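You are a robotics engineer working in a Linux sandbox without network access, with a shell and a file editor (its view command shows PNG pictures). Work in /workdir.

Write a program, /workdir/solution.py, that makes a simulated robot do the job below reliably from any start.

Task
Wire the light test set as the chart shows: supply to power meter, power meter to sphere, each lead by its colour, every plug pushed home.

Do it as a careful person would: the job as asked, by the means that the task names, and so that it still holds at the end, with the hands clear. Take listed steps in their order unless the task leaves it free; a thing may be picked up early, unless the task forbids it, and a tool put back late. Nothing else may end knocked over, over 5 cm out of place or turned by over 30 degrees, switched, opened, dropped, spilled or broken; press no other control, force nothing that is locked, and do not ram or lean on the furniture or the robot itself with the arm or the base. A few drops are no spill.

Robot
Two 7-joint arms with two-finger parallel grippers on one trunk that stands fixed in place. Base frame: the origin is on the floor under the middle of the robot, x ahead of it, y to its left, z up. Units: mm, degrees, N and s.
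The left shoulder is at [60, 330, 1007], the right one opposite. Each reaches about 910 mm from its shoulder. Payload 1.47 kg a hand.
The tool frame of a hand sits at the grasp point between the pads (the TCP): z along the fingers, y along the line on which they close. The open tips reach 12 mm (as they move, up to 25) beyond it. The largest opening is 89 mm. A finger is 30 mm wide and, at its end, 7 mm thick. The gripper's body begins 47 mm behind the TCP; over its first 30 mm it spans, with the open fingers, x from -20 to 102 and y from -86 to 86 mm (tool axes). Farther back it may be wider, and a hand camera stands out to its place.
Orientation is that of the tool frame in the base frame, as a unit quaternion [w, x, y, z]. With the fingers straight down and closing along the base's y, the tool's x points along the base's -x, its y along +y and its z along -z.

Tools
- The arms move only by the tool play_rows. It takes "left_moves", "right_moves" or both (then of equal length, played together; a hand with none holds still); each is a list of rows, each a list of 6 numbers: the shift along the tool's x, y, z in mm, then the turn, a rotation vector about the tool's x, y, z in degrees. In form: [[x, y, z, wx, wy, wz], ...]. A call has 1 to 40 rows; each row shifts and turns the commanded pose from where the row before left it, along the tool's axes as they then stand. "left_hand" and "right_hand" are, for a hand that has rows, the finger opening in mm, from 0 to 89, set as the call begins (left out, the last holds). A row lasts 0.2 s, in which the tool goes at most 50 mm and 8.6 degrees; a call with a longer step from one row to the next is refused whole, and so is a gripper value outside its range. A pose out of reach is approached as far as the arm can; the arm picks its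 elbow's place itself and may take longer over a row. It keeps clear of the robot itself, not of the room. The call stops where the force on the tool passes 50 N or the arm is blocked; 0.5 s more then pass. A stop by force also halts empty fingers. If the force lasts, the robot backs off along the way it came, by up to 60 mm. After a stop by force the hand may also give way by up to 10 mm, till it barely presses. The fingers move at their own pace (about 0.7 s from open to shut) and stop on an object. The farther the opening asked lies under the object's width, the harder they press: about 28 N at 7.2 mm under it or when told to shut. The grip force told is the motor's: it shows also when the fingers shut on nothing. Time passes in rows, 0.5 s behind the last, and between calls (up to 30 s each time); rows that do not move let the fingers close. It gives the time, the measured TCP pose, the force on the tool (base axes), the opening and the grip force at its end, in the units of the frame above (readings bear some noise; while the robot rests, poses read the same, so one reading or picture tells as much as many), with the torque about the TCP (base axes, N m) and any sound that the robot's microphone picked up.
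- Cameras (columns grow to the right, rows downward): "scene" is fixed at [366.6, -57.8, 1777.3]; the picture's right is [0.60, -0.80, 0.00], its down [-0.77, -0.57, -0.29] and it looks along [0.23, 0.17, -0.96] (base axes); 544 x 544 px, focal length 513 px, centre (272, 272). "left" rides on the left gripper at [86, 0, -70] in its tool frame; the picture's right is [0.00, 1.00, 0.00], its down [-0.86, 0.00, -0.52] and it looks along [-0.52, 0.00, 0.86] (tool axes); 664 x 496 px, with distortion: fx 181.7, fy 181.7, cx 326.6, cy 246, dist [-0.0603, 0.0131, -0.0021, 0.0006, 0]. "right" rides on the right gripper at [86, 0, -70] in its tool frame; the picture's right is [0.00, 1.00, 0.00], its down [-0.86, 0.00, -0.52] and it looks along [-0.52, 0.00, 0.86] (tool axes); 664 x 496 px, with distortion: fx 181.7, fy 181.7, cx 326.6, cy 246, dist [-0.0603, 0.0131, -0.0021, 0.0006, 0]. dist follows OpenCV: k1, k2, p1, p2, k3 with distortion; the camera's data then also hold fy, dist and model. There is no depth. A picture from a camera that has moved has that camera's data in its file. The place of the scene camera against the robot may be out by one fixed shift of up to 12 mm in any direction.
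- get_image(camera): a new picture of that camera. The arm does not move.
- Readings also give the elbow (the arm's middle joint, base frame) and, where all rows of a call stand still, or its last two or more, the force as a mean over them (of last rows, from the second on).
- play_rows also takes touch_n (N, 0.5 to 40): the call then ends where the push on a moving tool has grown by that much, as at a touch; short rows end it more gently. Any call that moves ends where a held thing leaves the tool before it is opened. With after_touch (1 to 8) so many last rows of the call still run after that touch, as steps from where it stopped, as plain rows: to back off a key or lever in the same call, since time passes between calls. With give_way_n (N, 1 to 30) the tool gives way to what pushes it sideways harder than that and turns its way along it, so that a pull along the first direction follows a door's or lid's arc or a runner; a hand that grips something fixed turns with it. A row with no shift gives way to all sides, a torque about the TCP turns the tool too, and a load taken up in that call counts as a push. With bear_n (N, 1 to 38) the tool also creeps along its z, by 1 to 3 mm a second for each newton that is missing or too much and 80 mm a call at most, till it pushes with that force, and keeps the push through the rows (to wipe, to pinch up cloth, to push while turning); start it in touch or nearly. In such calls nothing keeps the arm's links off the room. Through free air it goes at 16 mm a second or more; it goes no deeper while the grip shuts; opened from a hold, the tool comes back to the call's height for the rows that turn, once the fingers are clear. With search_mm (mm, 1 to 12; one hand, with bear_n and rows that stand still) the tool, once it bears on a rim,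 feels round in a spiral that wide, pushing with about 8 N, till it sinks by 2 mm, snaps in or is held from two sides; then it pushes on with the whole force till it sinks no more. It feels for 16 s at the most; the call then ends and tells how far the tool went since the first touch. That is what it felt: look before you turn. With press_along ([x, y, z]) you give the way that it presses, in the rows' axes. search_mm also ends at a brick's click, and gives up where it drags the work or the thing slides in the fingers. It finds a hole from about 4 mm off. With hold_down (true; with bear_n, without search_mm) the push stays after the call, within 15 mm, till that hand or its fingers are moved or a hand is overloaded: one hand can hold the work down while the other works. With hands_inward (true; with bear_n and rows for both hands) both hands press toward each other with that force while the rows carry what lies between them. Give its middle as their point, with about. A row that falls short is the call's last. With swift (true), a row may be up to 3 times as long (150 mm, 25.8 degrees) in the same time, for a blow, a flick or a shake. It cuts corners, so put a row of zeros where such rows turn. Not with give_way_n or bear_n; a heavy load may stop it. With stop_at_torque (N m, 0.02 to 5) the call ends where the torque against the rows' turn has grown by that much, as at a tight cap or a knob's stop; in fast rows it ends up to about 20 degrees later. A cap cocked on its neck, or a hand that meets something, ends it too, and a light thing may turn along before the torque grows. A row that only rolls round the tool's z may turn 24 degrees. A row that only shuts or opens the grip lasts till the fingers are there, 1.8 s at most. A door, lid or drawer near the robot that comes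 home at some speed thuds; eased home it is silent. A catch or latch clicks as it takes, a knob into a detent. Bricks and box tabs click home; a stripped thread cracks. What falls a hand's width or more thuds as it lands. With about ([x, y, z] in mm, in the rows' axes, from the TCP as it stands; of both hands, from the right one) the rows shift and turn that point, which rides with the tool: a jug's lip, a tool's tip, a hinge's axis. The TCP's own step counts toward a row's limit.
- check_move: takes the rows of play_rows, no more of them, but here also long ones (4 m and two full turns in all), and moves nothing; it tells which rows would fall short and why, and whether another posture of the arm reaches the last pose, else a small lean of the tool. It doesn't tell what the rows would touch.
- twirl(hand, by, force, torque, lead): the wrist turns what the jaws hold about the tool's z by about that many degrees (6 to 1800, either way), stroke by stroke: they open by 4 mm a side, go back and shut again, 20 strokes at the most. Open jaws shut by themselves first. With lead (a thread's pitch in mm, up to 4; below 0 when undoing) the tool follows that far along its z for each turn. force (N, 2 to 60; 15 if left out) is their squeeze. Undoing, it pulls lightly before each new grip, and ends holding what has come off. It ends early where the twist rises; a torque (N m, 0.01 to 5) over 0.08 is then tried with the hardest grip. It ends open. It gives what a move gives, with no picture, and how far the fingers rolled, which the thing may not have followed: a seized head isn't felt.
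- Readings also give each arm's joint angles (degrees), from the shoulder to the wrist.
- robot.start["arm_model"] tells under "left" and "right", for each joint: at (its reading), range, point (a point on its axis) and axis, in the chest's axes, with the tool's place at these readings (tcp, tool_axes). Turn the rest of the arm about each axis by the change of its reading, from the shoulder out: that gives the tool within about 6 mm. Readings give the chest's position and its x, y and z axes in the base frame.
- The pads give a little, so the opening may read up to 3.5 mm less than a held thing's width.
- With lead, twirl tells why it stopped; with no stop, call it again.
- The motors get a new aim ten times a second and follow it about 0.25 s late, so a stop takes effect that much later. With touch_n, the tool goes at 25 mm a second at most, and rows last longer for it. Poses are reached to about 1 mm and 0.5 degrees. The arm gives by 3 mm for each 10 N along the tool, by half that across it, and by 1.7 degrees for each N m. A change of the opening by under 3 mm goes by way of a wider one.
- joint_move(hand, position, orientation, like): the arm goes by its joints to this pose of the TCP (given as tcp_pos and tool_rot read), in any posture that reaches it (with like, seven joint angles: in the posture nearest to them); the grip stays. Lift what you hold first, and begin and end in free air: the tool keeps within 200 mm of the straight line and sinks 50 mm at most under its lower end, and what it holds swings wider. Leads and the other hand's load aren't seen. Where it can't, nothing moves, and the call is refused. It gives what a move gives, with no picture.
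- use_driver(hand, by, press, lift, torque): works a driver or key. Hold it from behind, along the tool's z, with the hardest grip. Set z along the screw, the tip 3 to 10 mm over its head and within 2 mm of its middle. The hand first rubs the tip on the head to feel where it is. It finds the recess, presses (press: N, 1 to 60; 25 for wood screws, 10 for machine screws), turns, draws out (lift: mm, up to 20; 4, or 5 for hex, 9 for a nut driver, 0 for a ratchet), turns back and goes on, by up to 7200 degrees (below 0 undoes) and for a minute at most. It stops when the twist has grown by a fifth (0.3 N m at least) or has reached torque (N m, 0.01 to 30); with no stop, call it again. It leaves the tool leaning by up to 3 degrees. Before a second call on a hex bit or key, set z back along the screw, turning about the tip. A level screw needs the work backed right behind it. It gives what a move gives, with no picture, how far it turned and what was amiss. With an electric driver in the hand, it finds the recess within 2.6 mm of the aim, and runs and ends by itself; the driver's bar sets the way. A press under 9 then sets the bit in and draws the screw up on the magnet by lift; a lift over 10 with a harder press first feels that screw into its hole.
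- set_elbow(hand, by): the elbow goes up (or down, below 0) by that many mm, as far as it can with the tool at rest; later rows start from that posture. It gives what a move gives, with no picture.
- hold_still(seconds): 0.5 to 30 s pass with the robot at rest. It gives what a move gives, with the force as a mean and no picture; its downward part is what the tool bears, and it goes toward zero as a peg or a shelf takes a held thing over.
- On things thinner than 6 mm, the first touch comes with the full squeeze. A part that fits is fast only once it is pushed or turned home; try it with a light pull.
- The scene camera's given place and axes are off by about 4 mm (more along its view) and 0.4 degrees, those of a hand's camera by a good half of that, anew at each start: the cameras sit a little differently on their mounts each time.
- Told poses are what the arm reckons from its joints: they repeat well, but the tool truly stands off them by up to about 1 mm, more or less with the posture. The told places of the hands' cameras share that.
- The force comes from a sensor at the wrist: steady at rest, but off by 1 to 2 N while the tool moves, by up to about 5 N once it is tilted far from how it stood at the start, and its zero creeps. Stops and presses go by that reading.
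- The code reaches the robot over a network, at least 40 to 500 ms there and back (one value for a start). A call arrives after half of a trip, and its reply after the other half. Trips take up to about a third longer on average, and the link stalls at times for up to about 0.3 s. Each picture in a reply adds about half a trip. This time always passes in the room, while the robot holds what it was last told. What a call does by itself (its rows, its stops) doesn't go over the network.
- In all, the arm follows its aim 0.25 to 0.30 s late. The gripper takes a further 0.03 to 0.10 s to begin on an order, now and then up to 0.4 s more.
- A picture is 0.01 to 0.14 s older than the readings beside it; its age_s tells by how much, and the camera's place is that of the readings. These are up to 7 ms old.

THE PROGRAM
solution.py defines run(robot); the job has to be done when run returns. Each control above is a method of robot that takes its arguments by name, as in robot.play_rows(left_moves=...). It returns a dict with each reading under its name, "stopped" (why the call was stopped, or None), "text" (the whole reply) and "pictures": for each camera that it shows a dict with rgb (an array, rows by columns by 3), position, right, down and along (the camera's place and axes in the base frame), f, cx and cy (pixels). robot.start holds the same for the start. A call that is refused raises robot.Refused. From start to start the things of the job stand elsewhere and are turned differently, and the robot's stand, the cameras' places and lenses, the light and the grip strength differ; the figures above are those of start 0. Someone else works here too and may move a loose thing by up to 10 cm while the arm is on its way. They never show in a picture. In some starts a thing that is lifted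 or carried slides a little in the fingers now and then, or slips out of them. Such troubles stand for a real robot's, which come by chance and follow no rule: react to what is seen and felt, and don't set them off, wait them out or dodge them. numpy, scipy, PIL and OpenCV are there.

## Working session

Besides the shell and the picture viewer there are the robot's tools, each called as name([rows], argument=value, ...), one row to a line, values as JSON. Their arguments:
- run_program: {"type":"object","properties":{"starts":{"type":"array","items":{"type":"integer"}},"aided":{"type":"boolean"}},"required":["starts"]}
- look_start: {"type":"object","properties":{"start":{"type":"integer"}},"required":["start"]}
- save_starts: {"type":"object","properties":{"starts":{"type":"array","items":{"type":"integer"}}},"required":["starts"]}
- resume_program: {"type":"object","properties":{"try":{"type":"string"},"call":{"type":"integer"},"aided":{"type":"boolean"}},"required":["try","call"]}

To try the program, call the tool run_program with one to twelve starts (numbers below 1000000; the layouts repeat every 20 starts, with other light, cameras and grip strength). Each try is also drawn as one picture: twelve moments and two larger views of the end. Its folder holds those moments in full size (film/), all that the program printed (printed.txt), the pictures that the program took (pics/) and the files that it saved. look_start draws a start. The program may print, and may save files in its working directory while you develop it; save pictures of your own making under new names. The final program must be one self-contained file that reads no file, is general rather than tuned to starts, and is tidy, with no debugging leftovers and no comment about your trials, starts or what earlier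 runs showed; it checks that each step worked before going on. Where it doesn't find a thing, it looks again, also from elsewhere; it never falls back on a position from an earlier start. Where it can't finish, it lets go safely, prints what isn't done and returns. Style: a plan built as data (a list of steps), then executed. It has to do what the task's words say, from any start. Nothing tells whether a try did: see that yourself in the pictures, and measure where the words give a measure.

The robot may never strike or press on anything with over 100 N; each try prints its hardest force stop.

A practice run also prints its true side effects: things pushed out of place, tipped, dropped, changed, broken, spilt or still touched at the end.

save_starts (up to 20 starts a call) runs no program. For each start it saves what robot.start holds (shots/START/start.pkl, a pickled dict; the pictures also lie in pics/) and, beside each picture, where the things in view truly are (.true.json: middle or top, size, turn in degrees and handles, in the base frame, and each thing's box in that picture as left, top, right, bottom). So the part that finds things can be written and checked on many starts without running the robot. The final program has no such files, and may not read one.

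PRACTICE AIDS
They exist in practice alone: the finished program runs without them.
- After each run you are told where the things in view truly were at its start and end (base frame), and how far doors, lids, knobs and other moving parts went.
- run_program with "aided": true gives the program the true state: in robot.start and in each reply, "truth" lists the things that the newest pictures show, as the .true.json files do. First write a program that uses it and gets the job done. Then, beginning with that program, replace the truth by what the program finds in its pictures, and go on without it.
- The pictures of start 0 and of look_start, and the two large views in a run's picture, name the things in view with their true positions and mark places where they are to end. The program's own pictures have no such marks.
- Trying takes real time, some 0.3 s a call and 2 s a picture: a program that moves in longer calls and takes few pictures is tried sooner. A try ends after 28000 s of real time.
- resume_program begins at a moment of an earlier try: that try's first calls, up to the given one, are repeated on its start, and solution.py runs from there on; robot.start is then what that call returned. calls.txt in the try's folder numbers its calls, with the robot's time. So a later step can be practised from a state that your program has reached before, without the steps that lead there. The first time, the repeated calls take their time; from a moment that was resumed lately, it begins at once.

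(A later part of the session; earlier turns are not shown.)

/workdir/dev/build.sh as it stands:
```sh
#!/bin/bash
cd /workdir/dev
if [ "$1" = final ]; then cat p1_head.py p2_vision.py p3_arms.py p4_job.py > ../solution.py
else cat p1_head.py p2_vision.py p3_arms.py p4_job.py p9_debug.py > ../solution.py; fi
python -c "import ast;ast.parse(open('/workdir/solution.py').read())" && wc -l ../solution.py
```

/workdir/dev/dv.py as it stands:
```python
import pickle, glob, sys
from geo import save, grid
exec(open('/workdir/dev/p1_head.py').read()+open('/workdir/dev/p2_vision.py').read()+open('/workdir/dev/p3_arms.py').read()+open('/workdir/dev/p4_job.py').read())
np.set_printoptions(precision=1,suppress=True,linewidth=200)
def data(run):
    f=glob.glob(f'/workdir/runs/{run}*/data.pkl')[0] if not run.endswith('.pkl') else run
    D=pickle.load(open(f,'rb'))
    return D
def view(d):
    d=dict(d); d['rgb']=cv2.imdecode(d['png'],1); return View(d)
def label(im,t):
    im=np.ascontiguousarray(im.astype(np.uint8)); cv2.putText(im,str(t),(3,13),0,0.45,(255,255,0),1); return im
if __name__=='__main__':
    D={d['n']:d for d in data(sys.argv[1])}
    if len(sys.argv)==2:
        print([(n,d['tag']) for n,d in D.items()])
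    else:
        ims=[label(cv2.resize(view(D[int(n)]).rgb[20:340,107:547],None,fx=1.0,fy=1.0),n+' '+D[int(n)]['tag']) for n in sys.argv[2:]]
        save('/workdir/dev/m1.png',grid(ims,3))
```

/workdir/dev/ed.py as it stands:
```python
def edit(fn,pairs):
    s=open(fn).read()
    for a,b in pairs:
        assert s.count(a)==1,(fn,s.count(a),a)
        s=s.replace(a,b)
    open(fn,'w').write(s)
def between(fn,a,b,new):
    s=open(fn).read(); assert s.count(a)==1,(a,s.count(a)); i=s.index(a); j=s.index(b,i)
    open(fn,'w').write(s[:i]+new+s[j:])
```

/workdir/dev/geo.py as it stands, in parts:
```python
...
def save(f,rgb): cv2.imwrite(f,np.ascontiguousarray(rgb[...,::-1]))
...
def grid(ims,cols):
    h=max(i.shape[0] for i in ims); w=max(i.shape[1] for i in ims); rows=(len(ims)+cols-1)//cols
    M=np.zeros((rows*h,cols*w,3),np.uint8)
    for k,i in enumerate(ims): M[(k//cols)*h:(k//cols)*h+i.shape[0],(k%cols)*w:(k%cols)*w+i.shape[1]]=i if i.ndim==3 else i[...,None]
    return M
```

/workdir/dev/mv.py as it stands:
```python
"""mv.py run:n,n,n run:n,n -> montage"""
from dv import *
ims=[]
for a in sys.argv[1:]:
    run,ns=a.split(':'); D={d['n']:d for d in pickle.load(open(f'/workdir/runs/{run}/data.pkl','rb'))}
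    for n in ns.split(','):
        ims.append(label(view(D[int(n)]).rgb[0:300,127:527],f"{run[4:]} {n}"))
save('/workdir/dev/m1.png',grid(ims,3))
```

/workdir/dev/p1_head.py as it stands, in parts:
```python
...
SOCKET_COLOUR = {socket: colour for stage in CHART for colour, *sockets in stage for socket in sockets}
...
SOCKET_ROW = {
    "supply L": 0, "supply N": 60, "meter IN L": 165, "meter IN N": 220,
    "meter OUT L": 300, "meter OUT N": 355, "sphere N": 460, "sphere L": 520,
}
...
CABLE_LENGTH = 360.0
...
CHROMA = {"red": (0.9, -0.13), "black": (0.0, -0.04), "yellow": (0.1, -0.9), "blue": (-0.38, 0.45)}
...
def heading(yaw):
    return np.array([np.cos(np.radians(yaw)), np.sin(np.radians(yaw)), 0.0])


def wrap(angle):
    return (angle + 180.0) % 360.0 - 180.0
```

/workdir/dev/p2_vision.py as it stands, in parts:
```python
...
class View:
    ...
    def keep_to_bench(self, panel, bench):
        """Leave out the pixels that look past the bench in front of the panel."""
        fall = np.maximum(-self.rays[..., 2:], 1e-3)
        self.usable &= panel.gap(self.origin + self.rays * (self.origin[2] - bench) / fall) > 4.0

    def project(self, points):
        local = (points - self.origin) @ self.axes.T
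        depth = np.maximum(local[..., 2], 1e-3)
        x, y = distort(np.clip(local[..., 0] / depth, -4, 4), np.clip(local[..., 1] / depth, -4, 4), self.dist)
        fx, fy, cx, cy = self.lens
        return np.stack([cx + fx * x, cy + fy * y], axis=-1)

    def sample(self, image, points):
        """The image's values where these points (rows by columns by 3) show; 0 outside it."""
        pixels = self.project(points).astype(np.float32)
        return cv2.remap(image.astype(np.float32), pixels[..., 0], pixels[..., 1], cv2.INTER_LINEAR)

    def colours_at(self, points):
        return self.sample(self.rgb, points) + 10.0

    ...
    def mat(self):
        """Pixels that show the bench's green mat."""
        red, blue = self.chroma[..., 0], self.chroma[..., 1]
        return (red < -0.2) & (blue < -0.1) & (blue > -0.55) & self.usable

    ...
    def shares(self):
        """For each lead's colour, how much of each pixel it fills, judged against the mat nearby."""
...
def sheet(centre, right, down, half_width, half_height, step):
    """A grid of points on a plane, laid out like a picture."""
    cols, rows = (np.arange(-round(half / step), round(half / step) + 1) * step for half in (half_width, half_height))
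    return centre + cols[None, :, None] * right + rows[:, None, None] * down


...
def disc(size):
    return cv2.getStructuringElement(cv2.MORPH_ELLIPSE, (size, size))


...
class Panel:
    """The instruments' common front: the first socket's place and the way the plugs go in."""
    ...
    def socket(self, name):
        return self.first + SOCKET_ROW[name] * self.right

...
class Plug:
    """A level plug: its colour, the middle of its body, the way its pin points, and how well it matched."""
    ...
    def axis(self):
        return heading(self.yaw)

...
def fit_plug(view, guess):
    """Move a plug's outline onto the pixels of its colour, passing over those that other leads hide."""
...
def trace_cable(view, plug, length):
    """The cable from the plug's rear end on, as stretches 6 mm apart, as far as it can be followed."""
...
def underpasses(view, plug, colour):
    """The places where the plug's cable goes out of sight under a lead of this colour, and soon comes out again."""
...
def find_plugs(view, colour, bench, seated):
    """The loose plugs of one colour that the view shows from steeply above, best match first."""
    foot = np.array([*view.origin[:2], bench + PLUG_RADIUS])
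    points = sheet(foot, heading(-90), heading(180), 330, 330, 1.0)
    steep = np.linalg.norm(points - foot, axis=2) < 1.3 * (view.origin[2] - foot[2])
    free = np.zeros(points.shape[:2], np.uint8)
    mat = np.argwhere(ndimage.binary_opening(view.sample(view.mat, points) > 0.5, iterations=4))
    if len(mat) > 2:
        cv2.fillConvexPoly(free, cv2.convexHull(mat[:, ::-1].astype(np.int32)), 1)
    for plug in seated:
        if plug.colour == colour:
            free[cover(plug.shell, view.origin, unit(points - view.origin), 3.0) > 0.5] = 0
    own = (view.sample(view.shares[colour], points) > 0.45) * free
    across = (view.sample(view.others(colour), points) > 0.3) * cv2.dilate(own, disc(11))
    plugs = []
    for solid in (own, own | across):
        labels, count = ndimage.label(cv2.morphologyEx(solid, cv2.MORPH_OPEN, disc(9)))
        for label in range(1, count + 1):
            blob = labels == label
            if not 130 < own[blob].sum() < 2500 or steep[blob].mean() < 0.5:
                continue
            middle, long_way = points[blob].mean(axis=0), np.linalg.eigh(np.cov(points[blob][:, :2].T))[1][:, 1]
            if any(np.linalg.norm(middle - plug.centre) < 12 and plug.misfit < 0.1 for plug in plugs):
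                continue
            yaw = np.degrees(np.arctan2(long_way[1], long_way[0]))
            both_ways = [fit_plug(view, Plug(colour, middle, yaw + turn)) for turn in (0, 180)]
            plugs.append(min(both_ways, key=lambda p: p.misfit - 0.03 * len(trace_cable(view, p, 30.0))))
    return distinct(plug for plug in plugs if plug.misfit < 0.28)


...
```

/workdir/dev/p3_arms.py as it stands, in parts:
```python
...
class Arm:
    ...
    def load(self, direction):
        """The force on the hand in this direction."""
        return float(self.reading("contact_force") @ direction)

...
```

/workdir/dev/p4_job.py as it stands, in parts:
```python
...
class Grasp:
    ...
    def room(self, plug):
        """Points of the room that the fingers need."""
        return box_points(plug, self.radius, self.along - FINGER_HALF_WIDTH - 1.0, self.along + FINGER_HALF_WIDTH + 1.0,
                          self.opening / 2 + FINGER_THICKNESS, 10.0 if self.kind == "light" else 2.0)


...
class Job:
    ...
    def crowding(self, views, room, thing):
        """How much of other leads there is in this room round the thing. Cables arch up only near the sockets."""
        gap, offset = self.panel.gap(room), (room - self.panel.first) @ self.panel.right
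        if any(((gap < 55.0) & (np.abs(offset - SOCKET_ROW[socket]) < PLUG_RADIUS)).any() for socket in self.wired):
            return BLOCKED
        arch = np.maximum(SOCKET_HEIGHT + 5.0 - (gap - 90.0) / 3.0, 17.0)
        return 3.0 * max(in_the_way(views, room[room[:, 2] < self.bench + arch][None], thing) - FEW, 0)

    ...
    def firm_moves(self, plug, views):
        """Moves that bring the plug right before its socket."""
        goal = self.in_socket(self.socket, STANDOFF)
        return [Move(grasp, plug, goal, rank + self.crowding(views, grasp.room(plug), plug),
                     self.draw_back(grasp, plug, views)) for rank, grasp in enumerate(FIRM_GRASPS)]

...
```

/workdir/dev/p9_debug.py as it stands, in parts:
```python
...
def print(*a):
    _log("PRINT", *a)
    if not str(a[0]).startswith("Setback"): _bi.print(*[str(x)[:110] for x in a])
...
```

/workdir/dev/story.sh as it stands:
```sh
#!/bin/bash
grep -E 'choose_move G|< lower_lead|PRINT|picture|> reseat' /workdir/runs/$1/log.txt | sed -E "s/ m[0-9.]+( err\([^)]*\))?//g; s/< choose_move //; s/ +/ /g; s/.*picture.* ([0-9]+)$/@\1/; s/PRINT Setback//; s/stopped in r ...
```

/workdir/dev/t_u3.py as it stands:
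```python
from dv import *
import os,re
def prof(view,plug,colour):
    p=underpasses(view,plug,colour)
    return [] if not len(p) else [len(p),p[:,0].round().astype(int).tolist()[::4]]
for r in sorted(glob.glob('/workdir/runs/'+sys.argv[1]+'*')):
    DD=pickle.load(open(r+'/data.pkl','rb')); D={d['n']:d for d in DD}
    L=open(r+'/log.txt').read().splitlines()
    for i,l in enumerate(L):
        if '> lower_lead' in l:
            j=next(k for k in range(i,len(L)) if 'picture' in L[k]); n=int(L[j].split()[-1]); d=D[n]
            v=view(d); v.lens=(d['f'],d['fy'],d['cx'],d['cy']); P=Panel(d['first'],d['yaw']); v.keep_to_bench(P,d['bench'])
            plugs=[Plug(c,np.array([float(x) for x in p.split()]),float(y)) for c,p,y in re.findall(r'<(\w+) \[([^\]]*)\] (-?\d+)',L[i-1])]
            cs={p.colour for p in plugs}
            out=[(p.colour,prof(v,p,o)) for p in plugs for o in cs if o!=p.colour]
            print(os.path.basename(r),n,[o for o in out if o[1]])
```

```bash
cd /workdir/dev && python - <<'E'
from ed import *
between('p2_vision.py','def underpasses(view, plug, colour):','def find_plugs(','''def underpasses(view, plug, colour):
    """The places where the plug's cable goes out of sight under a lead of this colour, and soon comes out again."""
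    path = [plug, *trace_cable(view, plug, CABLE_LENGTH / 2)]
    points = np.concatenate([sheet(part.centre, heading(part.yaw - 90), -part.axis, 5, 3, 1.0) for part in path])
    tone, own = np.log(view.colours_at(points)), view.sample(view.shares[plug.colour], points)
    unlike = np.linalg.norm(tone - np.median(tone[own >= 0.8 * own.max()], axis=0), axis=2).min(axis=1)
    seen = np.pad(own.max(axis=1) > 0.45, 20, constant_values=(True, False))
    followed = np.logical_and.accumulate(ndimage.binary_closing(seen, np.ones(40))[20:-20])
    bench = view.sample(cv2.morphologyEx(view.mat.astype(np.uint8), cv2.MORPH_CLOSE, disc(25)), points)
    met = view.sample(view.shares[colour], points).max(axis=1) > 0.4
    return points[followed & met & (unlike > 0.4) & (bench.min(axis=1) > 0.99)].mean(axis=1)


''')
E
python t_u3.py 013; python mv.py 013_start29:46,70,73,76,79,93,117 013_start30:71,91 013_start39:74,87,110 2>&1 | tail -1; ./story.sh 013_start29 | head -4;  ./story.sh 013_start39 | head -6; ./story.sh 013_start30 | head -5
```

```text
013_start20 25 []
013_start20 50 []
013_start20 147 []
013_start27 25 []
013_start27 119 [('yellow', [7, [386, 383]]), ('blue', [11, [445, 443, 440]])]
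013_start28 25 []
013_start28 119 [('yellow', [17, [419, 416, 413, 410, 407]]), ('blue', [5, [358, 355]])]
013_start29 25 []
013_start29 168 [('yellow', [7, [327, 324]])]
013_start30 25 []
013_start30 143 [('blue', [7, [389, 386]])]
013_start34 25 []
013_start34 143 [('blue', [7, [509, 506]]), ('blue', [8, [420, 422]])]
013_start37 25 [('black', [2, [410]])]
013_start37 122 [('yellow', [14, [458, 455, 452, 448]]), ('blue', [8, [396, 393]])]
013_start39 25 [('red', [7, [369, 366]])]
013_start39 162 []
KeyError: 46
@5 @10 @12 @16 @22 @25 @28
[ 41.2] G(firm o26 t10 a-5 c1.2 r0) cost 0 back 0 <red [427.1 260.4 747.2] 10> to [482.9 143.3 780.2] -0 @36 @47 @50
[ 87.3] G(firm o26 t10 a-5 c1.2 r0) cost 0 back 0 <red [412.8 359.1 747.4] 45> to [483.5 308.3 780.4] -0 @58 @69 @72 @75 @78
[ 136.1] G(light o26 t4 a6 c4.8 r180) cost 812 back 26 <black [494.2 148.7 747.4] -173> to [441.9 236.7 759.4] -0
@5 @10 @12 @16 @22 @25
[ 46.2] < lower_lead red @28
[ 49.5] G(firm o26 t10 a-5 c1.2 r0) cost 0 back 0 <black [514.9 69.1 746.6] -16> to [532.2 88.8 779.6] 0 @36 @46 @49
[ 97.0] G(firm o26 t10 a-5 c1.2 r0) cost 0 back 0 <black [541.5 166.9 747.2] -16> to [532. 248.8 780.2] 0 @57 @68 @71 @74 @77
[ 154.6] G(firm o18 t10 a-5 c1.2 r0) cost 119 back 0 <red [446.5 153. 747.2] 23> to [532.1 143.8 780.2] 0
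[ 164.0] : the fingers did not come down on the bench. @87 @90 @93 @96
@5 @10 @12 @16 @22 @25 @28
[ 52.5] G(firm o26 t10 a-5 c1.2 r0) cost 0 back 0 <red [538.7 190.1 747.1] 5> to [529.4 161.3 780.1] 0 @36 @46 @49
[ 105.9] G(firm o26 t10 a-5 c1.2 r0) cost 0 back 0 <red [547.3 88.8 746.5] 6> to [530.1 -3.7 779.5] 0 @57 @68 @71 @74 @77
[ 166.1] G(cable o17 t2 a0 c0.5 r0) cost 124 back 0 <black [445.1 0.9 741.5] 3> to [391.1 -1.6 744.5] 3 @91 @94
[ 202.8] G(firm o26 t10 a-5 c1.2 r0) cost 0 back 0 <black [434.6 1.7 746.7] 4> to [529.7 101.3 779.7] 0 @102 @113 @119
```

```bash
cd /workdir/dev && python mv.py 013_start29:69,72,75,78,93,96 013_start39:68,71,74; grep -A3 -E '> (locate|look_again)' ../runs/013_start29/log.txt | grep '<' | sed -n 5,8p | cut -c1-250;  grep -E '< (locate|look_again)' ../runs/013_start29/log.txt | sed -n 5,8p | cut -c1-250
```

```text
[ 131.9] < look_again [<black [494.2 148.7 747.4] -173 m0.18 err(0.9,0.8,0.4,179.4)>, ]
[ 167.8] < locate [[<black [509.7  47.9 747.4] 8 m0.06 err(-0.5,-1.6,0.4,-0.2)>, <black [485.3 150.8 747.4] 6 m0.16 err(-3.7,-0.4,0.4,-1.6)>], []]
[ 170.3] < look_again [<black [488.1 150.9 747.4] 6 m0.19 err(-1.0,-0.6,0.4,-2.2)>, ]
[ 206.9] < look_again [<black [411.8 144.4 747.4] 3 m0.03 err(-0.2,-0.5,0.4,1.6)>, ]
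[ 129.6] < locate [[<black [510.2  49.1 747.4] 9 m0.05 err(-0.0,-1.5,0.4,0.8)>, <black [481.7 148.4 747.4] 177 m0.14 err(13.2,2.0,0.4,168.8)>], []]
[ 131.9] < look_again [<black [494.2 148.7 747.4] -173 m0.18 err(0.9,0.8,0.4,179.4)>, ]
[ 167.8] < locate [[<black [509.7  47.9 747.4] 8 m0.06 err(-0.5,-1.6,0.4,-0.2)>, <black [485.3 150.8 747.4] 6 m0.16 err(-3.7,-0.4,0.4,-1.6)>], []]
[ 170.3] < look_again [<black [488.1 150.9 747.4] 6 m0.19 err(-1.0,-0.6,0.4,-2.2)>, ]
```

View /workdir/dev/m1.png

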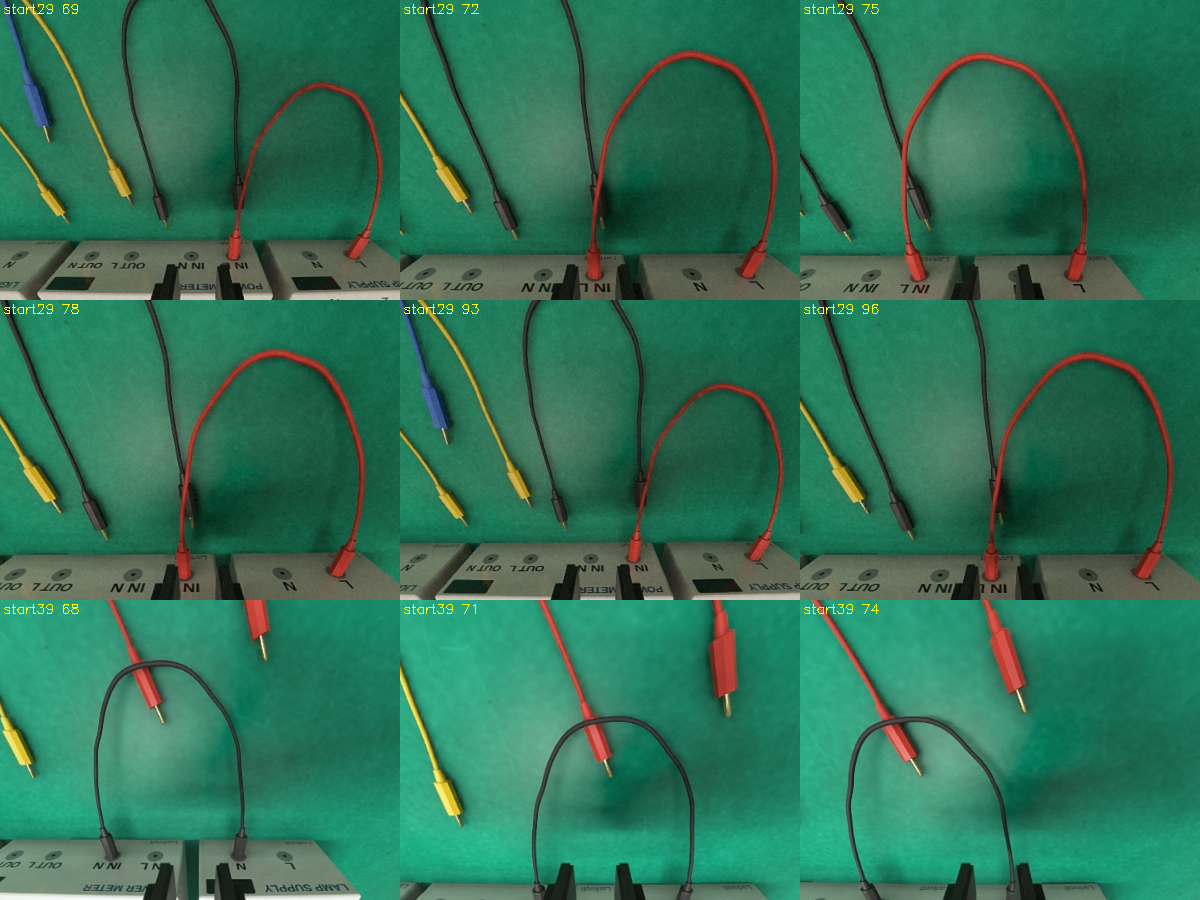

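```bash
cd /workdir/dev && cat > stats.py <<'E'
import re,glob,sys,collections
S=collections.defaultdict(list)
for pat in sys.argv[1:]:
  for f in sorted(glob.glob(f'/workdir/runs/{pat}_*/log.txt')):
    cur=None
    for l in open(f):
        m=re.search(r'< choose_move G\((\w+) .*?cost (\d+)',l)
        if m or '> locate' in l or 'All four' in l:
            if cur: S[cur[0]].append((cur[1],'ok')); cur=None
        if m: cur=(m.group(1),int(m.group(2)))
        elif 'PRINT' in l and cur:
            S[cur[0]].append((cur[1],re.sub(r'.*(again|Setback): the ','',l)[:22].strip())); cur=None
for k,v in S.items():
    print(k,len(v),'zero-cost ok',sum(1 for c,r in v if c==0 and r=='ok'))
    print('  ',', '.join(f"{c}{'' if r=='ok' else '!'+r}" for c,r in sorted(v) if c or r!='ok'))
E
python stats.py 011 012 013
```

```text
firm 197 zero-cost ok 167
   0!fingers did not come d, 0!fingers found no plug, 0!plug does not hold in, 0!plug does not sit righ, 0!plug does not sit righ, 1, 1, 1, 1, 1!plug did not snap into, 2!fingers did not come d, 2, 2, 5, 6, 8, 9, 9!plug does not hold in, 9!plug does not sit righ, 11!plug does not sit righ, 17, 48!fingers did not come d, 69!right arm was stopped:, 95!fingers did not come d, 104!fingers did not come d, 119!fingers did not come d, 141!right arm stays 8 mm s, 280!right arm was stopped:, 288!right arm stays 10 mm, 309!plug in the fingers is
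light 25 zero-cost ok 0
   80!fingers shut to 25.9 m, 80, 80, 80, 80, 80, 80, 80, 80, 80, 80, 80, 80, 86, 86, 101, 104, 113, 188![1923.3] PRINT Trying, 235![1828.3] PRINT Trying, 235!right arm was stopped:, 238!right arm stays 5 mm s, 243![1761.2] PRINT Trying, 333!right arm stays 8 mm s, 812!left arm was stopped:
cable 18 zero-cost ok 0
   124, 124, 124, 124, 124, 124, 124, 136, 136, 140, 144!right arm was stopped:, 156, 265!fingers shut to 16.8 m, 339!fingers did not come d, 460!right arm was stopped:, 476!right arm was stopped:, 798!right arm was stopped:, 930!right arm was stopped:
```

```bash
cd /workdir/dev && python - <<'E'
from ed import *
edit('p2_vision.py',[('''def underpasses(view, plug, colour):''','''def tail_length(view, plug):
    """How many stretches of its own colour trail from the plug's rear end, eight at most."""
    own = view.shares[plug.colour]
    return sum(view.sample(own, part.centre[None, None]).item() > 0.3 for part in trace_cable(view, plug, 48.0))


def underpasses(view, plug, colour):'''),
('p.misfit - 0.03 * len(trace_cable(view, p, 30.0))','p.misfit - 0.03 * tail_length(view, p)')])
edit('p4_job.py',[('rank + self.crowding(views, grasp.room(plug), plug),','rank + 3.0 * self.crowding(views, grasp.room(plug), plug),')])
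E
cat > t_dir.py <<'E'
from dv import *
import os
from multiprocessing import Pool
def one(r):
    bad=[];n=0
    for d in pickle.load(open(r+'/data.pkl','rb')):
        if d['tag']!='look_down' or not d['truth'] or d['n']%3: continue
        v=view(d); v.lens=(d['f'],d['fy'],d['cx'],d['cy']); P=Panel(d['first'],d['yaw']); v.keep_to_bench(P,d['bench'])
        seated=[Plug(SOCKET_COLOUR[s],P.socket(s)-20*P.inward,P.yaw) for s in SOCKET_ROW]
        for c in CHROMA:
            T=[t for t in d['truth'] if t['name']==c+' plug']
            for p in find_plugs(v,c,d['bench'],seated):
                if not T: continue
                t=min(T,key=lambda t:np.linalg.norm(np.array(t['centre'])-p.centre)); n+=1
                e=np.linalg.norm(np.array(t['centre'])-3*heading(t['yaw']+90)-p.centre); a=abs(wrap(p.yaw-t['yaw']-90))
                if e<25 and (a>20 or e>7): bad.append((os.path.basename(r),d['n'],c,round(e),round(a),round(p.misfit,2),p.centre.round().tolist()))
    return n,bad
if __name__=='__main__':
    R=Pool(4).map(one,sorted(glob.glob('/workdir/runs/'+sys.argv[1]+'*')))
    print(sum(n for n,_ in R))
    for _,b in R:
        for x in b: print(x)
E
time python t_dir.py 013; ./build.sh
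```

```text
233
('013_start27', 264, 'yellow', 4, 169, 0.08, [564.0, -347.0, 747.0])
('013_start27', 273, 'yellow', 4, 179, 0.09, [564.0, -344.0, 747.0])
('013_start27', 318, 'yellow', 4, 178, 0.09, [517.0, -317.0, 747.0])
('013_start27', 390, 'yellow', 4, 32, 0.06, [528.0, -362.0, 747.0])
('013_start27', 393, 'yellow', 4, 41, 0.06, [528.0, -360.0, 747.0])
('013_start27', 396, 'yellow', 6, 49, 0.06, [528.0, -358.0, 747.0])
('013_start27', 399, 'yellow', 5, 40, 0.09, [529.0, -361.0, 747.0])
('013_start29', 171, 'yellow', 10, 0, 0.12, [492.0, -94.0, 747.0])
('013_start34', 186, 'blue', 1, 179, 0.08, [598.0, -352.0, 747.0])
1393 ../solution.py
real	1m2.318s
user	1m47.845s
sys	0m4.947s
```

```bash
cd /workdir/dev && python - <<'E'
from dv import *
ims=[]
for run,n,c,xy in (('013_start34',186,'blue',(598,-352)),('013_start27',264,'yellow',(564,-347)),('013_start27',273,'yellow',(564,-344)),('013_start27',318,'yellow',(517,-317)),('013_start27',393,'yellow',(528,-360))):
    d={d['n']:d for d in data(run)}[n]
    v=view(d); v.lens=(d['f'],d['fy'],d['cx'],d['cy']); P=Panel(d['first'],d['yaw']); v.keep_to_bench(P,d['bench'])
    p=min(find_plugs(v,c,d['bench'],[]),key=lambda p:np.linalg.norm(p.centre[:2]-xy))
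    for t in (0,180):
        q=fit_plug(v,replace(p,yaw=p.yaw+t)); print(run,n,q.centre,round(q.yaw),round(q.misfit,3),tail_length(v,q),len(trace_cable(v,q,30)))
    u,w=v.project(p.centre).astype(int)
    im=np.pad(v.rgb,((60,60),(60,60),(0,0)))[w:w+120,u:u+120]
    ims.append(label(cv2.resize(im,None,fx=2.5,fy=2.5,interpolation=cv2.INTER_CUBIC).clip(0,255),f'{run[4:]} {n}'))
save('m1.png',grid(ims,5))
E
```

```text
013_start34 186 [ 597.5 -351.6  747.3] 146 0.08 0 0
013_start34 186 [ 597.8 -351.8  747.3] -34 0.08 0 5
013_start27 264 [ 563.9 -346.5  747.3] 175 0.08 0 0
013_start27 264 [ 564.4 -346.6  747.3] -5 0.101 0 5
013_start27 273 [ 563.9 -344.1  747.3] 164 0.096 0 0
013_start27 273 [ 564.9 -344.3  747.3] -17 0.133 0 0
013_start27 318 [ 517.3 -316.8  747.3] 151 0.088 0 0
013_start27 318 [ 518.2 -317.2  747.3] -30 0.112 0 5
013_start27 393 [ 528.3 -360.5  747.3] -19 0.055 4 5
013_start27 393 [ 527.6 -360.3  747.3] 162 0.093 0 0
```

View /workdir/dev/m1.png

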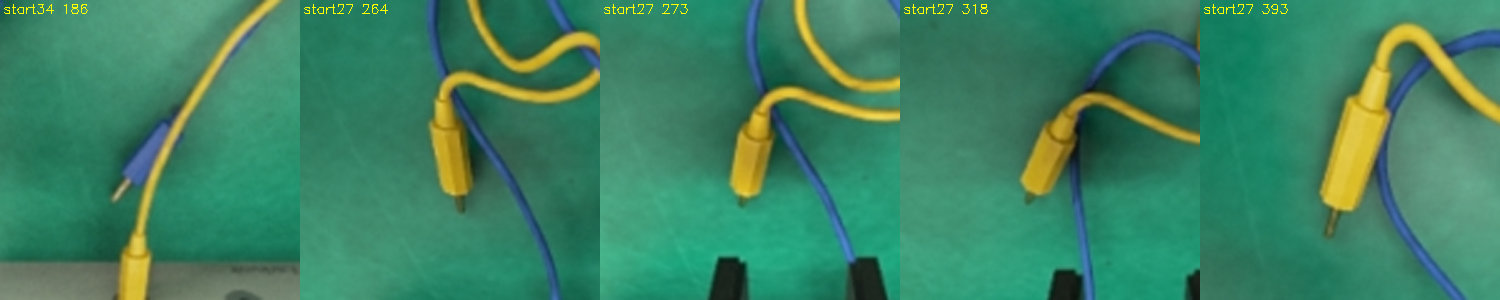

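```bash
cd /workdir/dev && python - <<'E'
from ed import *
between('p2_vision.py','def tail_length(view, plug):','def underpasses(','''def right_way_round(view, plug):
    """What speaks for the way the plug points: a cable behind it, best of its own colour, and the panel ahead."""
    tail = [view.sample(view.shares[plug.colour], part.centre[None, None]).item() > 0.3
            for part in trace_cable(view, plug, 48.0)]
    return 0.015 * (len(tail) + sum(tail)) + 0.025 * plug.axis[0] - plug.misfit


''')
edit('p2_vision.py',[('plugs.append(min(both_ways, key=lambda p: p.misfit - 0.03 * tail_length(view, p)))','plugs.append(max(both_ways, key=lambda plug: right_way_round(view, plug)))')])
E
python t_dir.py 013; python t_dir.py 012; ./build.sh
```

```text
233
('013_start20', 21, 'red', 1, 179, 0.05, [515.0, 108.0, 747.0])
('013_start20', 72, 'red', 3, 180, 0.08, [514.0, 107.0, 747.0])
('013_start20', 75, 'red', 1, 178, 0.05, [516.0, 107.0, 747.0])
('013_start27', 390, 'yellow', 4, 32, 0.06, [528.0, -362.0, 747.0])
('013_start27', 393, 'yellow', 4, 41, 0.06, [528.0, -360.0, 747.0])
('013_start27', 396, 'yellow', 6, 49, 0.06, [528.0, -358.0, 747.0])
('013_start27', 399, 'yellow', 5, 40, 0.09, [529.0, -361.0, 747.0])
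('013_start29', 171, 'yellow', 10, 0, 0.12, [492.0, -94.0, 747.0])
167
('012_start13', 135, 'yellow', 15, 3, 0.18, [543.0, 13.0, 747.0])
('012_start13', 195, 'yellow', 13, 1, 0.17, [578.0, -46.0, 747.0])
('012_start7', 213, 'yellow', 9, 3, 0.13, [582.0, -350.0, 748.0])
('012_start7', 219, 'yellow', 10, 11, 0.18, [581.0, -354.0, 748.0])
1394 ../solution.py
```

run_program(starts=[47,21,22,23,24,25,26,31,32,33,35,38], aided=true)

```text
start 47: the program ran to its end; ended at 507 s after 235 calls; force stops 0; side effects: none; picture: runs/014_start47/film.png
truly, at the start (base frame, mm): red lead middle [399.0, 157.0, 742.0]; red plug middle [521.0, 182.0, 747.0], turned -102.0 degrees; red plug middle [500.0, 85.0, 747.0], turned -102.0 degrees; black lead middle [490.0, -127.0, 743.0]; black plug middle [607.0, -84.0, 747.0], turned -93.0 degrees; black plug middle [601.0, -184.0, 747.0], turned -94.0 degrees; yellow lead middle [438.0, -190.0, 743.0]; yellow plug middle [552.0, -134.0, 747.0], turned -86.0 degrees; yellow plug middle [550.0, -235.0, 747.0], turned -87.0 degrees; blue lead middle [410.0, -283.0, 743.0]; blue plug middle [529.0, -305.0, 747.0], turned -124.0 degrees; blue plug middle [480.0, -389.0, 747.0], turned -124.0 degrees
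truly, at the end (base frame, mm): red lead middle [544.0, 76.0, 760.0]; red plug middle [652.0, 160.0, 780.0], turned -90.0 degrees; red plug middle [652.0, -5.0, 780.0], turned -90.0 degrees; black lead middle [543.0, 21.0, 761.0]; black plug middle [652.0, 100.0, 780.0], turned -90.0 degrees; black plug middle [652.0, -60.0, 780.0], turned -90.0 degrees; yellow lead middle [551.0, -249.0, 759.0]; yellow plug middle [652.0, -140.0, 780.0], turned -90.0 degrees; yellow plug middle [652.0, -360.0, 780.0], turned -90.0 degrees; blue lead middle [540.0, -245.0, 760.0]; blue plug middle [652.0, -195.0, 780.0], turned -90.0 degrees; blue plug middle [652.0, -300.0, 780.0], turned -89.0 degrees
All four leads are wired as the chart shows.

start 21: the program ran to its end; ended at 437 s after 226 calls; force stops 0; side effects: none; picture: runs/014_start21/film.png
truly, at the start (base frame, mm): red lead middle [449.0, 257.0, 742.0]; red plug middle [571.0, 277.0, 747.0], turned -105.0 degrees; red plug middle [546.0, 180.0, 747.0], turned -105.0 degrees; black lead middle [429.0, -39.0, 743.0]; black plug middle [556.0, -39.0, 747.0], turned -112.0 degrees; black plug middle [513.0, -127.0, 747.0], turned -114.0 degrees; yellow lead middle [482.0, -97.0, 742.0]; yellow plug middle [605.0, -112.0, 747.0], turned -121.0 degrees; yellow plug middle [554.0, -198.0, 747.0], turned -121.0 degrees; blue lead middle [449.0, -289.0, 742.0]; blue plug middle [565.0, -243.0, 747.0], turned -92.0 degrees; blue plug middle [561.0, -343.0, 747.0], turned -92.0 degrees
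truly, at the end (base frame, mm): red lead middle [544.0, 125.0, 759.0]; red plug middle [652.0, 210.0, 780.0], turned -90.0 degrees; red plug middle [652.0, 45.0, 780.0], turned -90.0 degrees; black lead middle [543.0, 71.0, 761.0]; black plug middle [652.0, 150.0, 780.0], turned -90.0 degrees; black plug middle [652.0, -10.0, 780.0], turned -90.0 degrees; yellow lead middle [551.0, -199.0, 760.0]; yellow plug middle [652.0, -90.0, 780.0], turned -90.0 degrees; yellow plug middle [652.0, -310.0, 780.0], turned -90.0 degrees; blue lead middle [541.0, -191.0, 759.0]; blue plug middle [652.0, -145.0, 780.0], turned -90.0 degrees; blue plug middle [652.0, -250.0, 780.0], turned -90.0 degrees
All four leads are wired as the chart shows.

start 22: the program ran to its end; ended at 569 s after 320 calls; force stops 0; side effects: none; picture: runs/014_start22/film.png
truly, at the start (base frame, mm): red lead middle [420.0, 31.0, 742.0]; red plug middle [544.0, 39.0, 747.0], turned -110.0 degrees; red plug middle [508.0, -58.0, 747.0], turned -108.0 degrees; black lead middle [480.0, -58.0, 743.0]; black plug middle [600.0, -28.0, 747.0], turned -100.0 degrees; black plug middle [584.0, -127.0, 747.0], turned -100.0 degrees; yellow lead middle [481.0, -184.0, 742.0]; yellow plug middle [605.0, -185.0, 747.0], turned -114.0 degrees; yellow plug middle [564.0, -277.0, 747.0], turned -114.0 degrees; blue lead middle [457.0, -462.0, 742.0]; blue plug middle [544.0, -373.0, 747.0], turned -68.0 degrees; blue plug middle [581.0, -466.0, 747.0], turned -68.0 degrees
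truly, at the end (base frame, mm): red lead middle [544.0, 31.0, 760.0]; red plug middle [652.0, 110.0, 780.0], turned -90.0 degrees; red plug middle [652.0, -55.0, 780.0], turned -90.0 degrees; black lead middle [544.0, -28.0, 760.0]; black plug middle [652.0, 50.0, 780.0], turned -90.0 degrees; black plug middle [652.0, -110.0, 780.0], turned -90.0 degrees; yellow lead middle [552.0, -300.0, 759.0]; yellow plug middle [652.0, -190.0, 780.0], turned -90.0 degrees; yellow plug middle [652.0, -410.0, 780.0], turned -90.0 degrees; blue lead middle [541.0, -304.0, 760.0]; blue plug middle [652.0, -245.0, 780.0], turned -90.0 degrees; blue plug middle [652.0, -350.0, 780.0], turned -90.0 degrees
All four leads are wired as the chart shows.

start 23: the program ran to its end; ended at 532 s after 301 calls; force stops 0; side effects: none; picture: runs/014_start23/film.png
truly, at the start (base frame, mm): red lead middle [470.0, 212.0, 742.0]; red plug middle [592.0, 240.0, 747.0], turned -101.0 degrees; red plug middle [573.0, 142.0, 747.0], turned -101.0 degrees; black lead middle [425.0, 37.0, 742.0]; black plug middle [532.0, 100.0, 747.0], turned -83.0 degrees; black plug middle [544.0, 1.0, 747.0], turned -83.0 degrees; yellow lead middle [462.0, -188.0, 742.0]; yellow plug middle [566.0, -119.0, 747.0], turned -80.0 degrees; yellow plug middle [583.0, -218.0, 747.0], turned -80.0 degrees; blue lead middle [448.0, -341.0, 742.0]; blue plug middle [560.0, -286.0, 747.0], turned -88.0 degrees; blue plug middle [564.0, -386.0, 747.0], turned -88.0 degrees
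truly, at the end (base frame, mm): red lead middle [544.0, 127.0, 761.0]; red plug middle [652.0, 210.0, 780.0], turned -90.0 degrees; red plug middle [652.0, 45.0, 780.0], turned -90.0 degrees; black lead middle [544.0, 75.0, 760.0]; black plug middle [652.0, 150.0, 780.0], turned -90.0 degrees; black plug middle [652.0, -10.0, 780.0], turned -90.0 degrees; yellow lead middle [551.0, -199.0, 761.0]; yellow plug middle [652.0, -90.0, 780.0], turned -90.0 degrees; yellow plug middle [652.0, -310.0, 780.0], turned -90.0 degrees; blue lead middle [541.0, -198.0, 758.0]; blue plug middle [652.0, -145.0, 780.0], turned -90.0 degrees; blue plug middle [652.0, -250.0, 780.0], turned -90.0 degrees
All four leads are wired as the chart shows.

start 24: the program ran to its end; ended at 443 s after 213 calls; force stops 0; side effects: none; picture: runs/014_start24/film.png
truly, at the start (base frame, mm): red lead middle [541.0, 271.0, 742.0]; red plug middle [648.0, 335.0, 747.0], turned -83.0 degrees; red plug middle [660.0, 236.0, 747.0], turned -83.0 degrees; black lead middle [507.0, 25.0, 742.0]; black plug middle [599.0, 109.0, 747.0], turned -71.0 degrees; black plug middle [631.0, 15.0, 747.0], turned -71.0 degrees; yellow lead middle [532.0, -130.0, 742.0]; yellow plug middle [626.0, -48.0, 747.0], turned -72.0 degrees; yellow plug middle [656.0, -143.0, 747.0], turned -72.0 degrees; blue lead middle [458.0, -292.0, 742.0]; blue plug middle [551.0, -210.0, 747.0], turned -73.0 degrees; blue plug middle [581.0, -305.0, 747.0], turned -73.0 degrees
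truly, at the end (base frame, mm): red lead middle [594.0, 176.0, 760.0]; red plug middle [702.0, 260.0, 780.0], turned -89.0 degrees; red plug middle [702.0, 95.0, 780.0], turned -90.0 degrees; black lead middle [593.0, 118.0, 760.0]; black plug middle [702.0, 200.0, 780.0], turned -90.0 degrees; black plug middle [702.0, 40.0, 780.0], turned -90.0 degrees; yellow lead middle [601.0, -149.0, 762.0]; yellow plug middle [702.0, -40.0, 780.0], turned -90.0 degrees; yellow plug middle [702.0, -260.0, 780.0], turned -90.0 degrees; blue lead middle [591.0, -152.0, 759.0]; blue plug middle [702.0, -95.0, 780.0], turned -90.0 degrees; blue plug middle [702.0, -200.0, 780.0], turned -90.0 degrees
All four leads are wired as the chart shows.

start 25: the program ran to its end; ended at 540 s after 281 calls; force stops 0; side effects: none; picture: runs/014_start25/film.png
truly, at the start (base frame, mm): red lead middle [401.0, 114.0, 742.0]; red plug middle [511.0, 172.0, 747.0], turned -86.0 degrees; red plug middle [518.0, 72.0, 747.0], turned -86.0 degrees; black lead middle [364.0, -49.0, 743.0]; black plug middle [470.0, 15.0, 747.0], turned -82.0 degrees; black plug middle [483.0, -84.0, 747.0], turned -82.0 degrees; yellow lead middle [397.0, -115.0, 742.0]; yellow plug middle [520.0, -133.0, 747.0], turned -122.0 degrees; yellow plug middle [467.0, -218.0, 747.0], turned -122.0 degrees; blue lead middle [405.0, -377.0, 742.0]; blue plug middle [514.0, -316.0, 747.0], turned -85.0 degrees; blue plug middle [523.0, -416.0, 747.0], turned -85.0 degrees
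truly, at the end (base frame, mm): red lead middle [494.0, 79.0, 759.0]; red plug middle [602.0, 160.0, 780.0], turned -90.0 degrees; red plug middle [602.0, -5.0, 780.0], turned -91.0 degrees; black lead middle [493.0, 22.0, 760.0]; black plug middle [602.0, 100.0, 780.0], turned -90.0 degrees; black plug middle [602.0, -60.0, 780.0], turned -90.0 degrees; yellow lead middle [502.0, -251.0, 759.0]; yellow plug middle [602.0, -140.0, 780.0], turned -90.0 degrees; yellow plug middle [602.0, -360.0, 780.0], turned -90.0 degrees; blue lead middle [491.0, -258.0, 760.0]; blue plug middle [602.0, -195.0, 780.0], turned -90.0 degrees; blue plug middle [602.0, -300.0, 780.0], turned -90.0 degrees
All four leads are wired as the chart shows.

start 26: the program ran to its end; ended at 457 s after 208 calls; force stops 0; side effects: none; picture: runs/014_start26/film.png
truly, at the start (base frame, mm): red lead middle [478.0, 78.0, 744.0]; red plug middle [554.0, 175.0, 747.0], turned -60.0 degrees; red plug middle [603.0, 90.0, 747.0], turned -67.0 degrees; black lead middle [518.0, 8.0, 742.0]; black plug middle [642.0, 19.0, 747.0], turned -108.0 degrees; black plug middle [608.0, -78.0, 747.0], turned -110.0 degrees; yellow lead middle [517.0, -173.0, 742.0]; yellow plug middle [630.0, -121.0, 747.0], turned -89.0 degrees; yellow plug middle [631.0, -220.0, 747.0], turned -89.0 degrees; blue lead middle [534.0, -395.0, 742.0]; blue plug middle [624.0, -309.0, 747.0], turned -70.0 degrees; blue plug middle [658.0, -403.0, 747.0], turned -70.0 degrees
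truly, at the end (base frame, mm): red lead middle [594.0, 77.0, 760.0]; red plug middle [702.0, 160.0, 780.0], turned -90.0 degrees; red plug middle [702.0, -5.0, 780.0], turned -90.0 degrees; black lead middle [594.0, 26.0, 760.0]; black plug middle [702.0, 100.0, 780.0], turned -90.0 degrees; black plug middle [702.0, -60.0, 780.0], turned -90.0 degrees; yellow lead middle [601.0, -249.0, 760.0]; yellow plug middle [702.0, -140.0, 780.0], turned -90.0 degrees; yellow plug middle [702.0, -360.0, 780.0], turned -90.0 degrees; blue lead middle [591.0, -244.0, 759.0]; blue plug middle [702.0, -195.0, 780.0], turned -90.0 degrees; blue plug middle [702.0, -300.0, 780.0], turned -90.0 degrees
All four leads are wired as the chart shows.

start 31: the program ran to its end; ended at 437 s after 213 calls; force stops 0; side effects: none; picture: runs/014_start31/film.png
truly, at the start (base frame, mm): red lead middle [494.0, 279.0, 742.0]; red plug middle [612.0, 318.0, 747.0], turned -96.0 degrees; red plug middle [602.0, 219.0, 747.0], turned -96.0 degrees; black lead middle [534.0, 38.0, 742.0]; black plug middle [606.0, 139.0, 747.0], turned -59.0 degrees; black plug middle [657.0, 53.0, 747.0], turned -59.0 degrees; yellow lead middle [496.0, -89.0, 742.0]; yellow plug middle [615.0, -53.0, 747.0], turned -97.0 degrees; yellow plug middle [603.0, -152.0, 747.0], turned -97.0 degrees; blue lead middle [530.0, -248.0, 742.0]; blue plug middle [652.0, -224.0, 747.0], turned -103.0 degrees; blue plug middle [630.0, -321.0, 747.0], turned -103.0 degrees
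truly, at the end (base frame, mm): red lead middle [594.0, 178.0, 760.0]; red plug middle [702.0, 260.0, 780.0], turned -90.0 degrees; red plug middle [702.0, 95.0, 780.0], turned -90.0 degrees; black lead middle [593.0, 116.0, 760.0]; black plug middle [702.0, 200.0, 780.0], turned -89.0 degrees; black plug middle [702.0, 40.0, 780.0], turned -90.0 degrees; yellow lead middle [601.0, -149.0, 760.0]; yellow plug middle [702.0, -40.0, 780.0], turned -90.0 degrees; yellow plug middle [702.0, -260.0, 780.0], turned -90.0 degrees; blue lead middle [591.0, -141.0, 758.0]; blue plug middle [702.0, -95.0, 780.0], turned -90.0 degrees; blue plug middle [702.0, -200.0, 780.0], turned -91.0 degrees
All four leads are wired as the chart shows.

start 32: the program ran to its end; ended at 558 s after 239 calls; force stops 0; side effects: none; picture: runs/014_start32/film.png
truly, at the start (base frame, mm): red lead middle [318.0, 297.0, 742.0]; red plug middle [419.0, 369.0, 747.0], turned -79.0 degrees; red plug middle [439.0, 271.0, 747.0], turned -79.0 degrees; black lead middle [374.0, 84.0, 742.0]; black plug middle [467.0, 166.0, 747.0], turned -72.0 degrees; black plug middle [497.0, 71.0, 747.0], turned -75.0 degrees; yellow lead middle [361.0, 8.0, 744.0]; yellow plug middle [484.0, 9.0, 747.0], turned -115.0 degrees; yellow plug middle [445.0, -84.0, 747.0], turned -115.0 degrees; blue lead middle [299.0, -171.0, 742.0]; blue plug middle [422.0, -152.0, 747.0], turned -105.0 degrees; blue plug middle [396.0, -249.0, 747.0], turned -105.0 degrees
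truly, at the end (base frame, mm): red lead middle [444.0, 226.0, 760.0]; red plug middle [552.0, 310.0, 780.0], turned -90.0 degrees; red plug middle [552.0, 145.0, 780.0], turned -90.0 degrees; black lead middle [444.0, 168.0, 760.0]; black plug middle [552.0, 250.0, 780.0], turned -90.0 degrees; black plug middle [552.0, 90.0, 780.0], turned -90.0 degrees; yellow lead middle [452.0, -98.0, 759.0]; yellow plug middle [552.0, 10.0, 780.0], turned -90.0 degrees; yellow plug middle [552.0, -210.0, 780.0], turned -91.0 degrees; blue lead middle [441.0, -105.0, 760.0]; blue plug middle [552.0, -45.0, 780.0], turned -90.0 degrees; blue plug middle [552.0, -150.0, 780.0], turned -90.0 degrees
All four leads are wired as the chart shows.

start 33: the program ran to its end; ended at 470 s after 258 calls; force stops 0; side effects: none; picture: runs/014_start33/film.png
truly, at the start (base frame, mm): red lead middle [464.0, 206.0, 742.0]; red plug middle [586.0, 233.0, 747.0], turned -102.0 degrees; red plug middle [566.0, 135.0, 747.0], turned -102.0 degrees; black lead middle [479.0, 11.0, 742.0]; black plug middle [596.0, 55.0, 747.0], turned -93.0 degrees; black plug middle [590.0, -45.0, 747.0], turned -93.0 degrees; yellow lead middle [442.0, -27.0, 743.0]; yellow plug middle [561.0, 6.0, 747.0], turned -98.0 degrees; yellow plug middle [548.0, -93.0, 747.0], turned -97.0 degrees; blue lead middle [488.0, -311.0, 742.0]; blue plug middle [595.0, -248.0, 747.0], turned -83.0 degrees; blue plug middle [607.0, -347.0, 747.0], turned -83.0 degrees
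truly, at the end (base frame, mm): red lead middle [544.0, 127.0, 760.0]; red plug middle [652.0, 210.0, 780.0], turned -90.0 degrees; red plug middle [652.0, 45.0, 780.0], turned -90.0 degrees; black lead middle [545.0, 69.0, 758.0]; black plug middle [652.0, 150.0, 780.0], turned -89.0 degrees; black plug middle [652.0, -10.0, 780.0], turned -90.0 degrees; yellow lead middle [550.0, -200.0, 763.0]; yellow plug middle [652.0, -90.0, 780.0], turned -90.0 degrees; yellow plug middle [652.0, -310.0, 780.0], turned -90.0 degrees; blue lead middle [545.0, -210.0, 761.0]; blue plug middle [652.0, -145.0, 780.0], turned -90.0 degrees; blue plug middle [652.0, -250.0, 780.0], turned -90.0 degrees
All four leads are wired as the chart shows.

start 35: the program ran to its end; ended at 465 s after 219 calls; force stops 0; side effects: none; picture: runs/014_start35/film.png
truly, at the start (base frame, mm): red lead middle [394.0, 224.0, 742.0]; red plug middle [501.0, 289.0, 747.0], turned -83.0 degrees; red plug middle [513.0, 189.0, 747.0], turned -83.0 degrees; black lead middle [416.0, 85.0, 742.0]; black plug middle [538.0, 63.0, 747.0], turned -124.0 degrees; black plug middle [483.0, -20.0, 747.0], turned -124.0 degrees; yellow lead middle [444.0, -119.0, 742.0]; yellow plug middle [567.0, -96.0, 747.0], turned -104.0 degrees; yellow plug middle [543.0, -194.0, 747.0], turned -104.0 degrees; blue lead middle [405.0, -347.0, 742.0]; blue plug middle [496.0, -262.0, 747.0], turned -71.0 degrees; blue plug middle [529.0, -357.0, 747.0], turned -71.0 degrees
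truly, at the end (base frame, mm): red lead middle [494.0, 126.0, 760.0]; red plug middle [602.0, 210.0, 780.0], turned -90.0 degrees; red plug middle [602.0, 45.0, 780.0], turned -90.0 degrees; black lead middle [493.0, 68.0, 760.0]; black plug middle [602.0, 150.0, 780.0], turned -90.0 degrees; black plug middle [602.0, -10.0, 780.0], turned -90.0 degrees; yellow lead middle [501.0, -200.0, 762.0]; yellow plug middle [602.0, -90.0, 780.0], turned -90.0 degrees; yellow plug middle [602.0, -310.0, 780.0], turned -90.0 degrees; blue lead middle [490.0, -199.0, 759.0]; blue plug middle [602.0, -145.0, 780.0], turned -90.0 degrees; blue plug middle [602.0, -250.0, 780.0], turned -90.0 degrees
All four leads are wired as the chart shows.

start 38: the program ran to its end; ended at 833 s after 446 calls; force stops 0; side effects: none; picture: runs/014_start38/film.png
truly, at the start (base frame, mm): red lead middle [506.0, 162.0, 742.0]; red plug middle [620.0, 213.0, 747.0], turned -90.0 degrees; red plug middle [620.0, 113.0, 747.0], turned -90.0 degrees; black lead middle [447.0, 62.0, 744.0]; black plug middle [572.0, 57.0, 747.0], turned -116.0 degrees; black plug middle [525.0, -35.0, 747.0], turned -117.0 degrees; yellow lead middle [483.0, -47.0, 742.0]; yellow plug middle [605.0, -56.0, 747.0], turned -119.0 degrees; yellow plug middle [560.0, -145.0, 747.0], turned -119.0 degrees; blue lead middle [398.0, -273.0, 742.0]; blue plug middle [522.0, -272.0, 747.0], turned -114.0 degrees; blue plug middle [482.0, -364.0, 747.0], turned -114.0 degrees
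truly, at the end (base frame, mm): red lead middle [544.0, 78.0, 762.0]; red plug middle [652.0, 160.0, 780.0], turned -90.0 degrees; red plug middle [652.0, -5.0, 780.0], turned -90.0 degrees; black lead middle [560.0, -26.0, 772.0]; black plug middle [651.0, 99.0, 780.0], turned -89.0 degrees; black plug middle [651.0, -60.0, 780.0], turned -89.0 degrees; yellow lead middle [551.0, -251.0, 764.0]; yellow plug middle [651.0, -140.0, 780.0], turned -91.0 degrees; yellow plug middle [652.0, -360.0, 780.0], turned -90.0 degrees; blue lead middle [541.0, -248.0, 758.0]; blue plug middle [652.0, -195.0, 780.0], turned -90.0 degrees; blue plug middle [652.0, -300.0, 780.0], turned -90.0 degrees
All four leads are wired as the chart shows.
```

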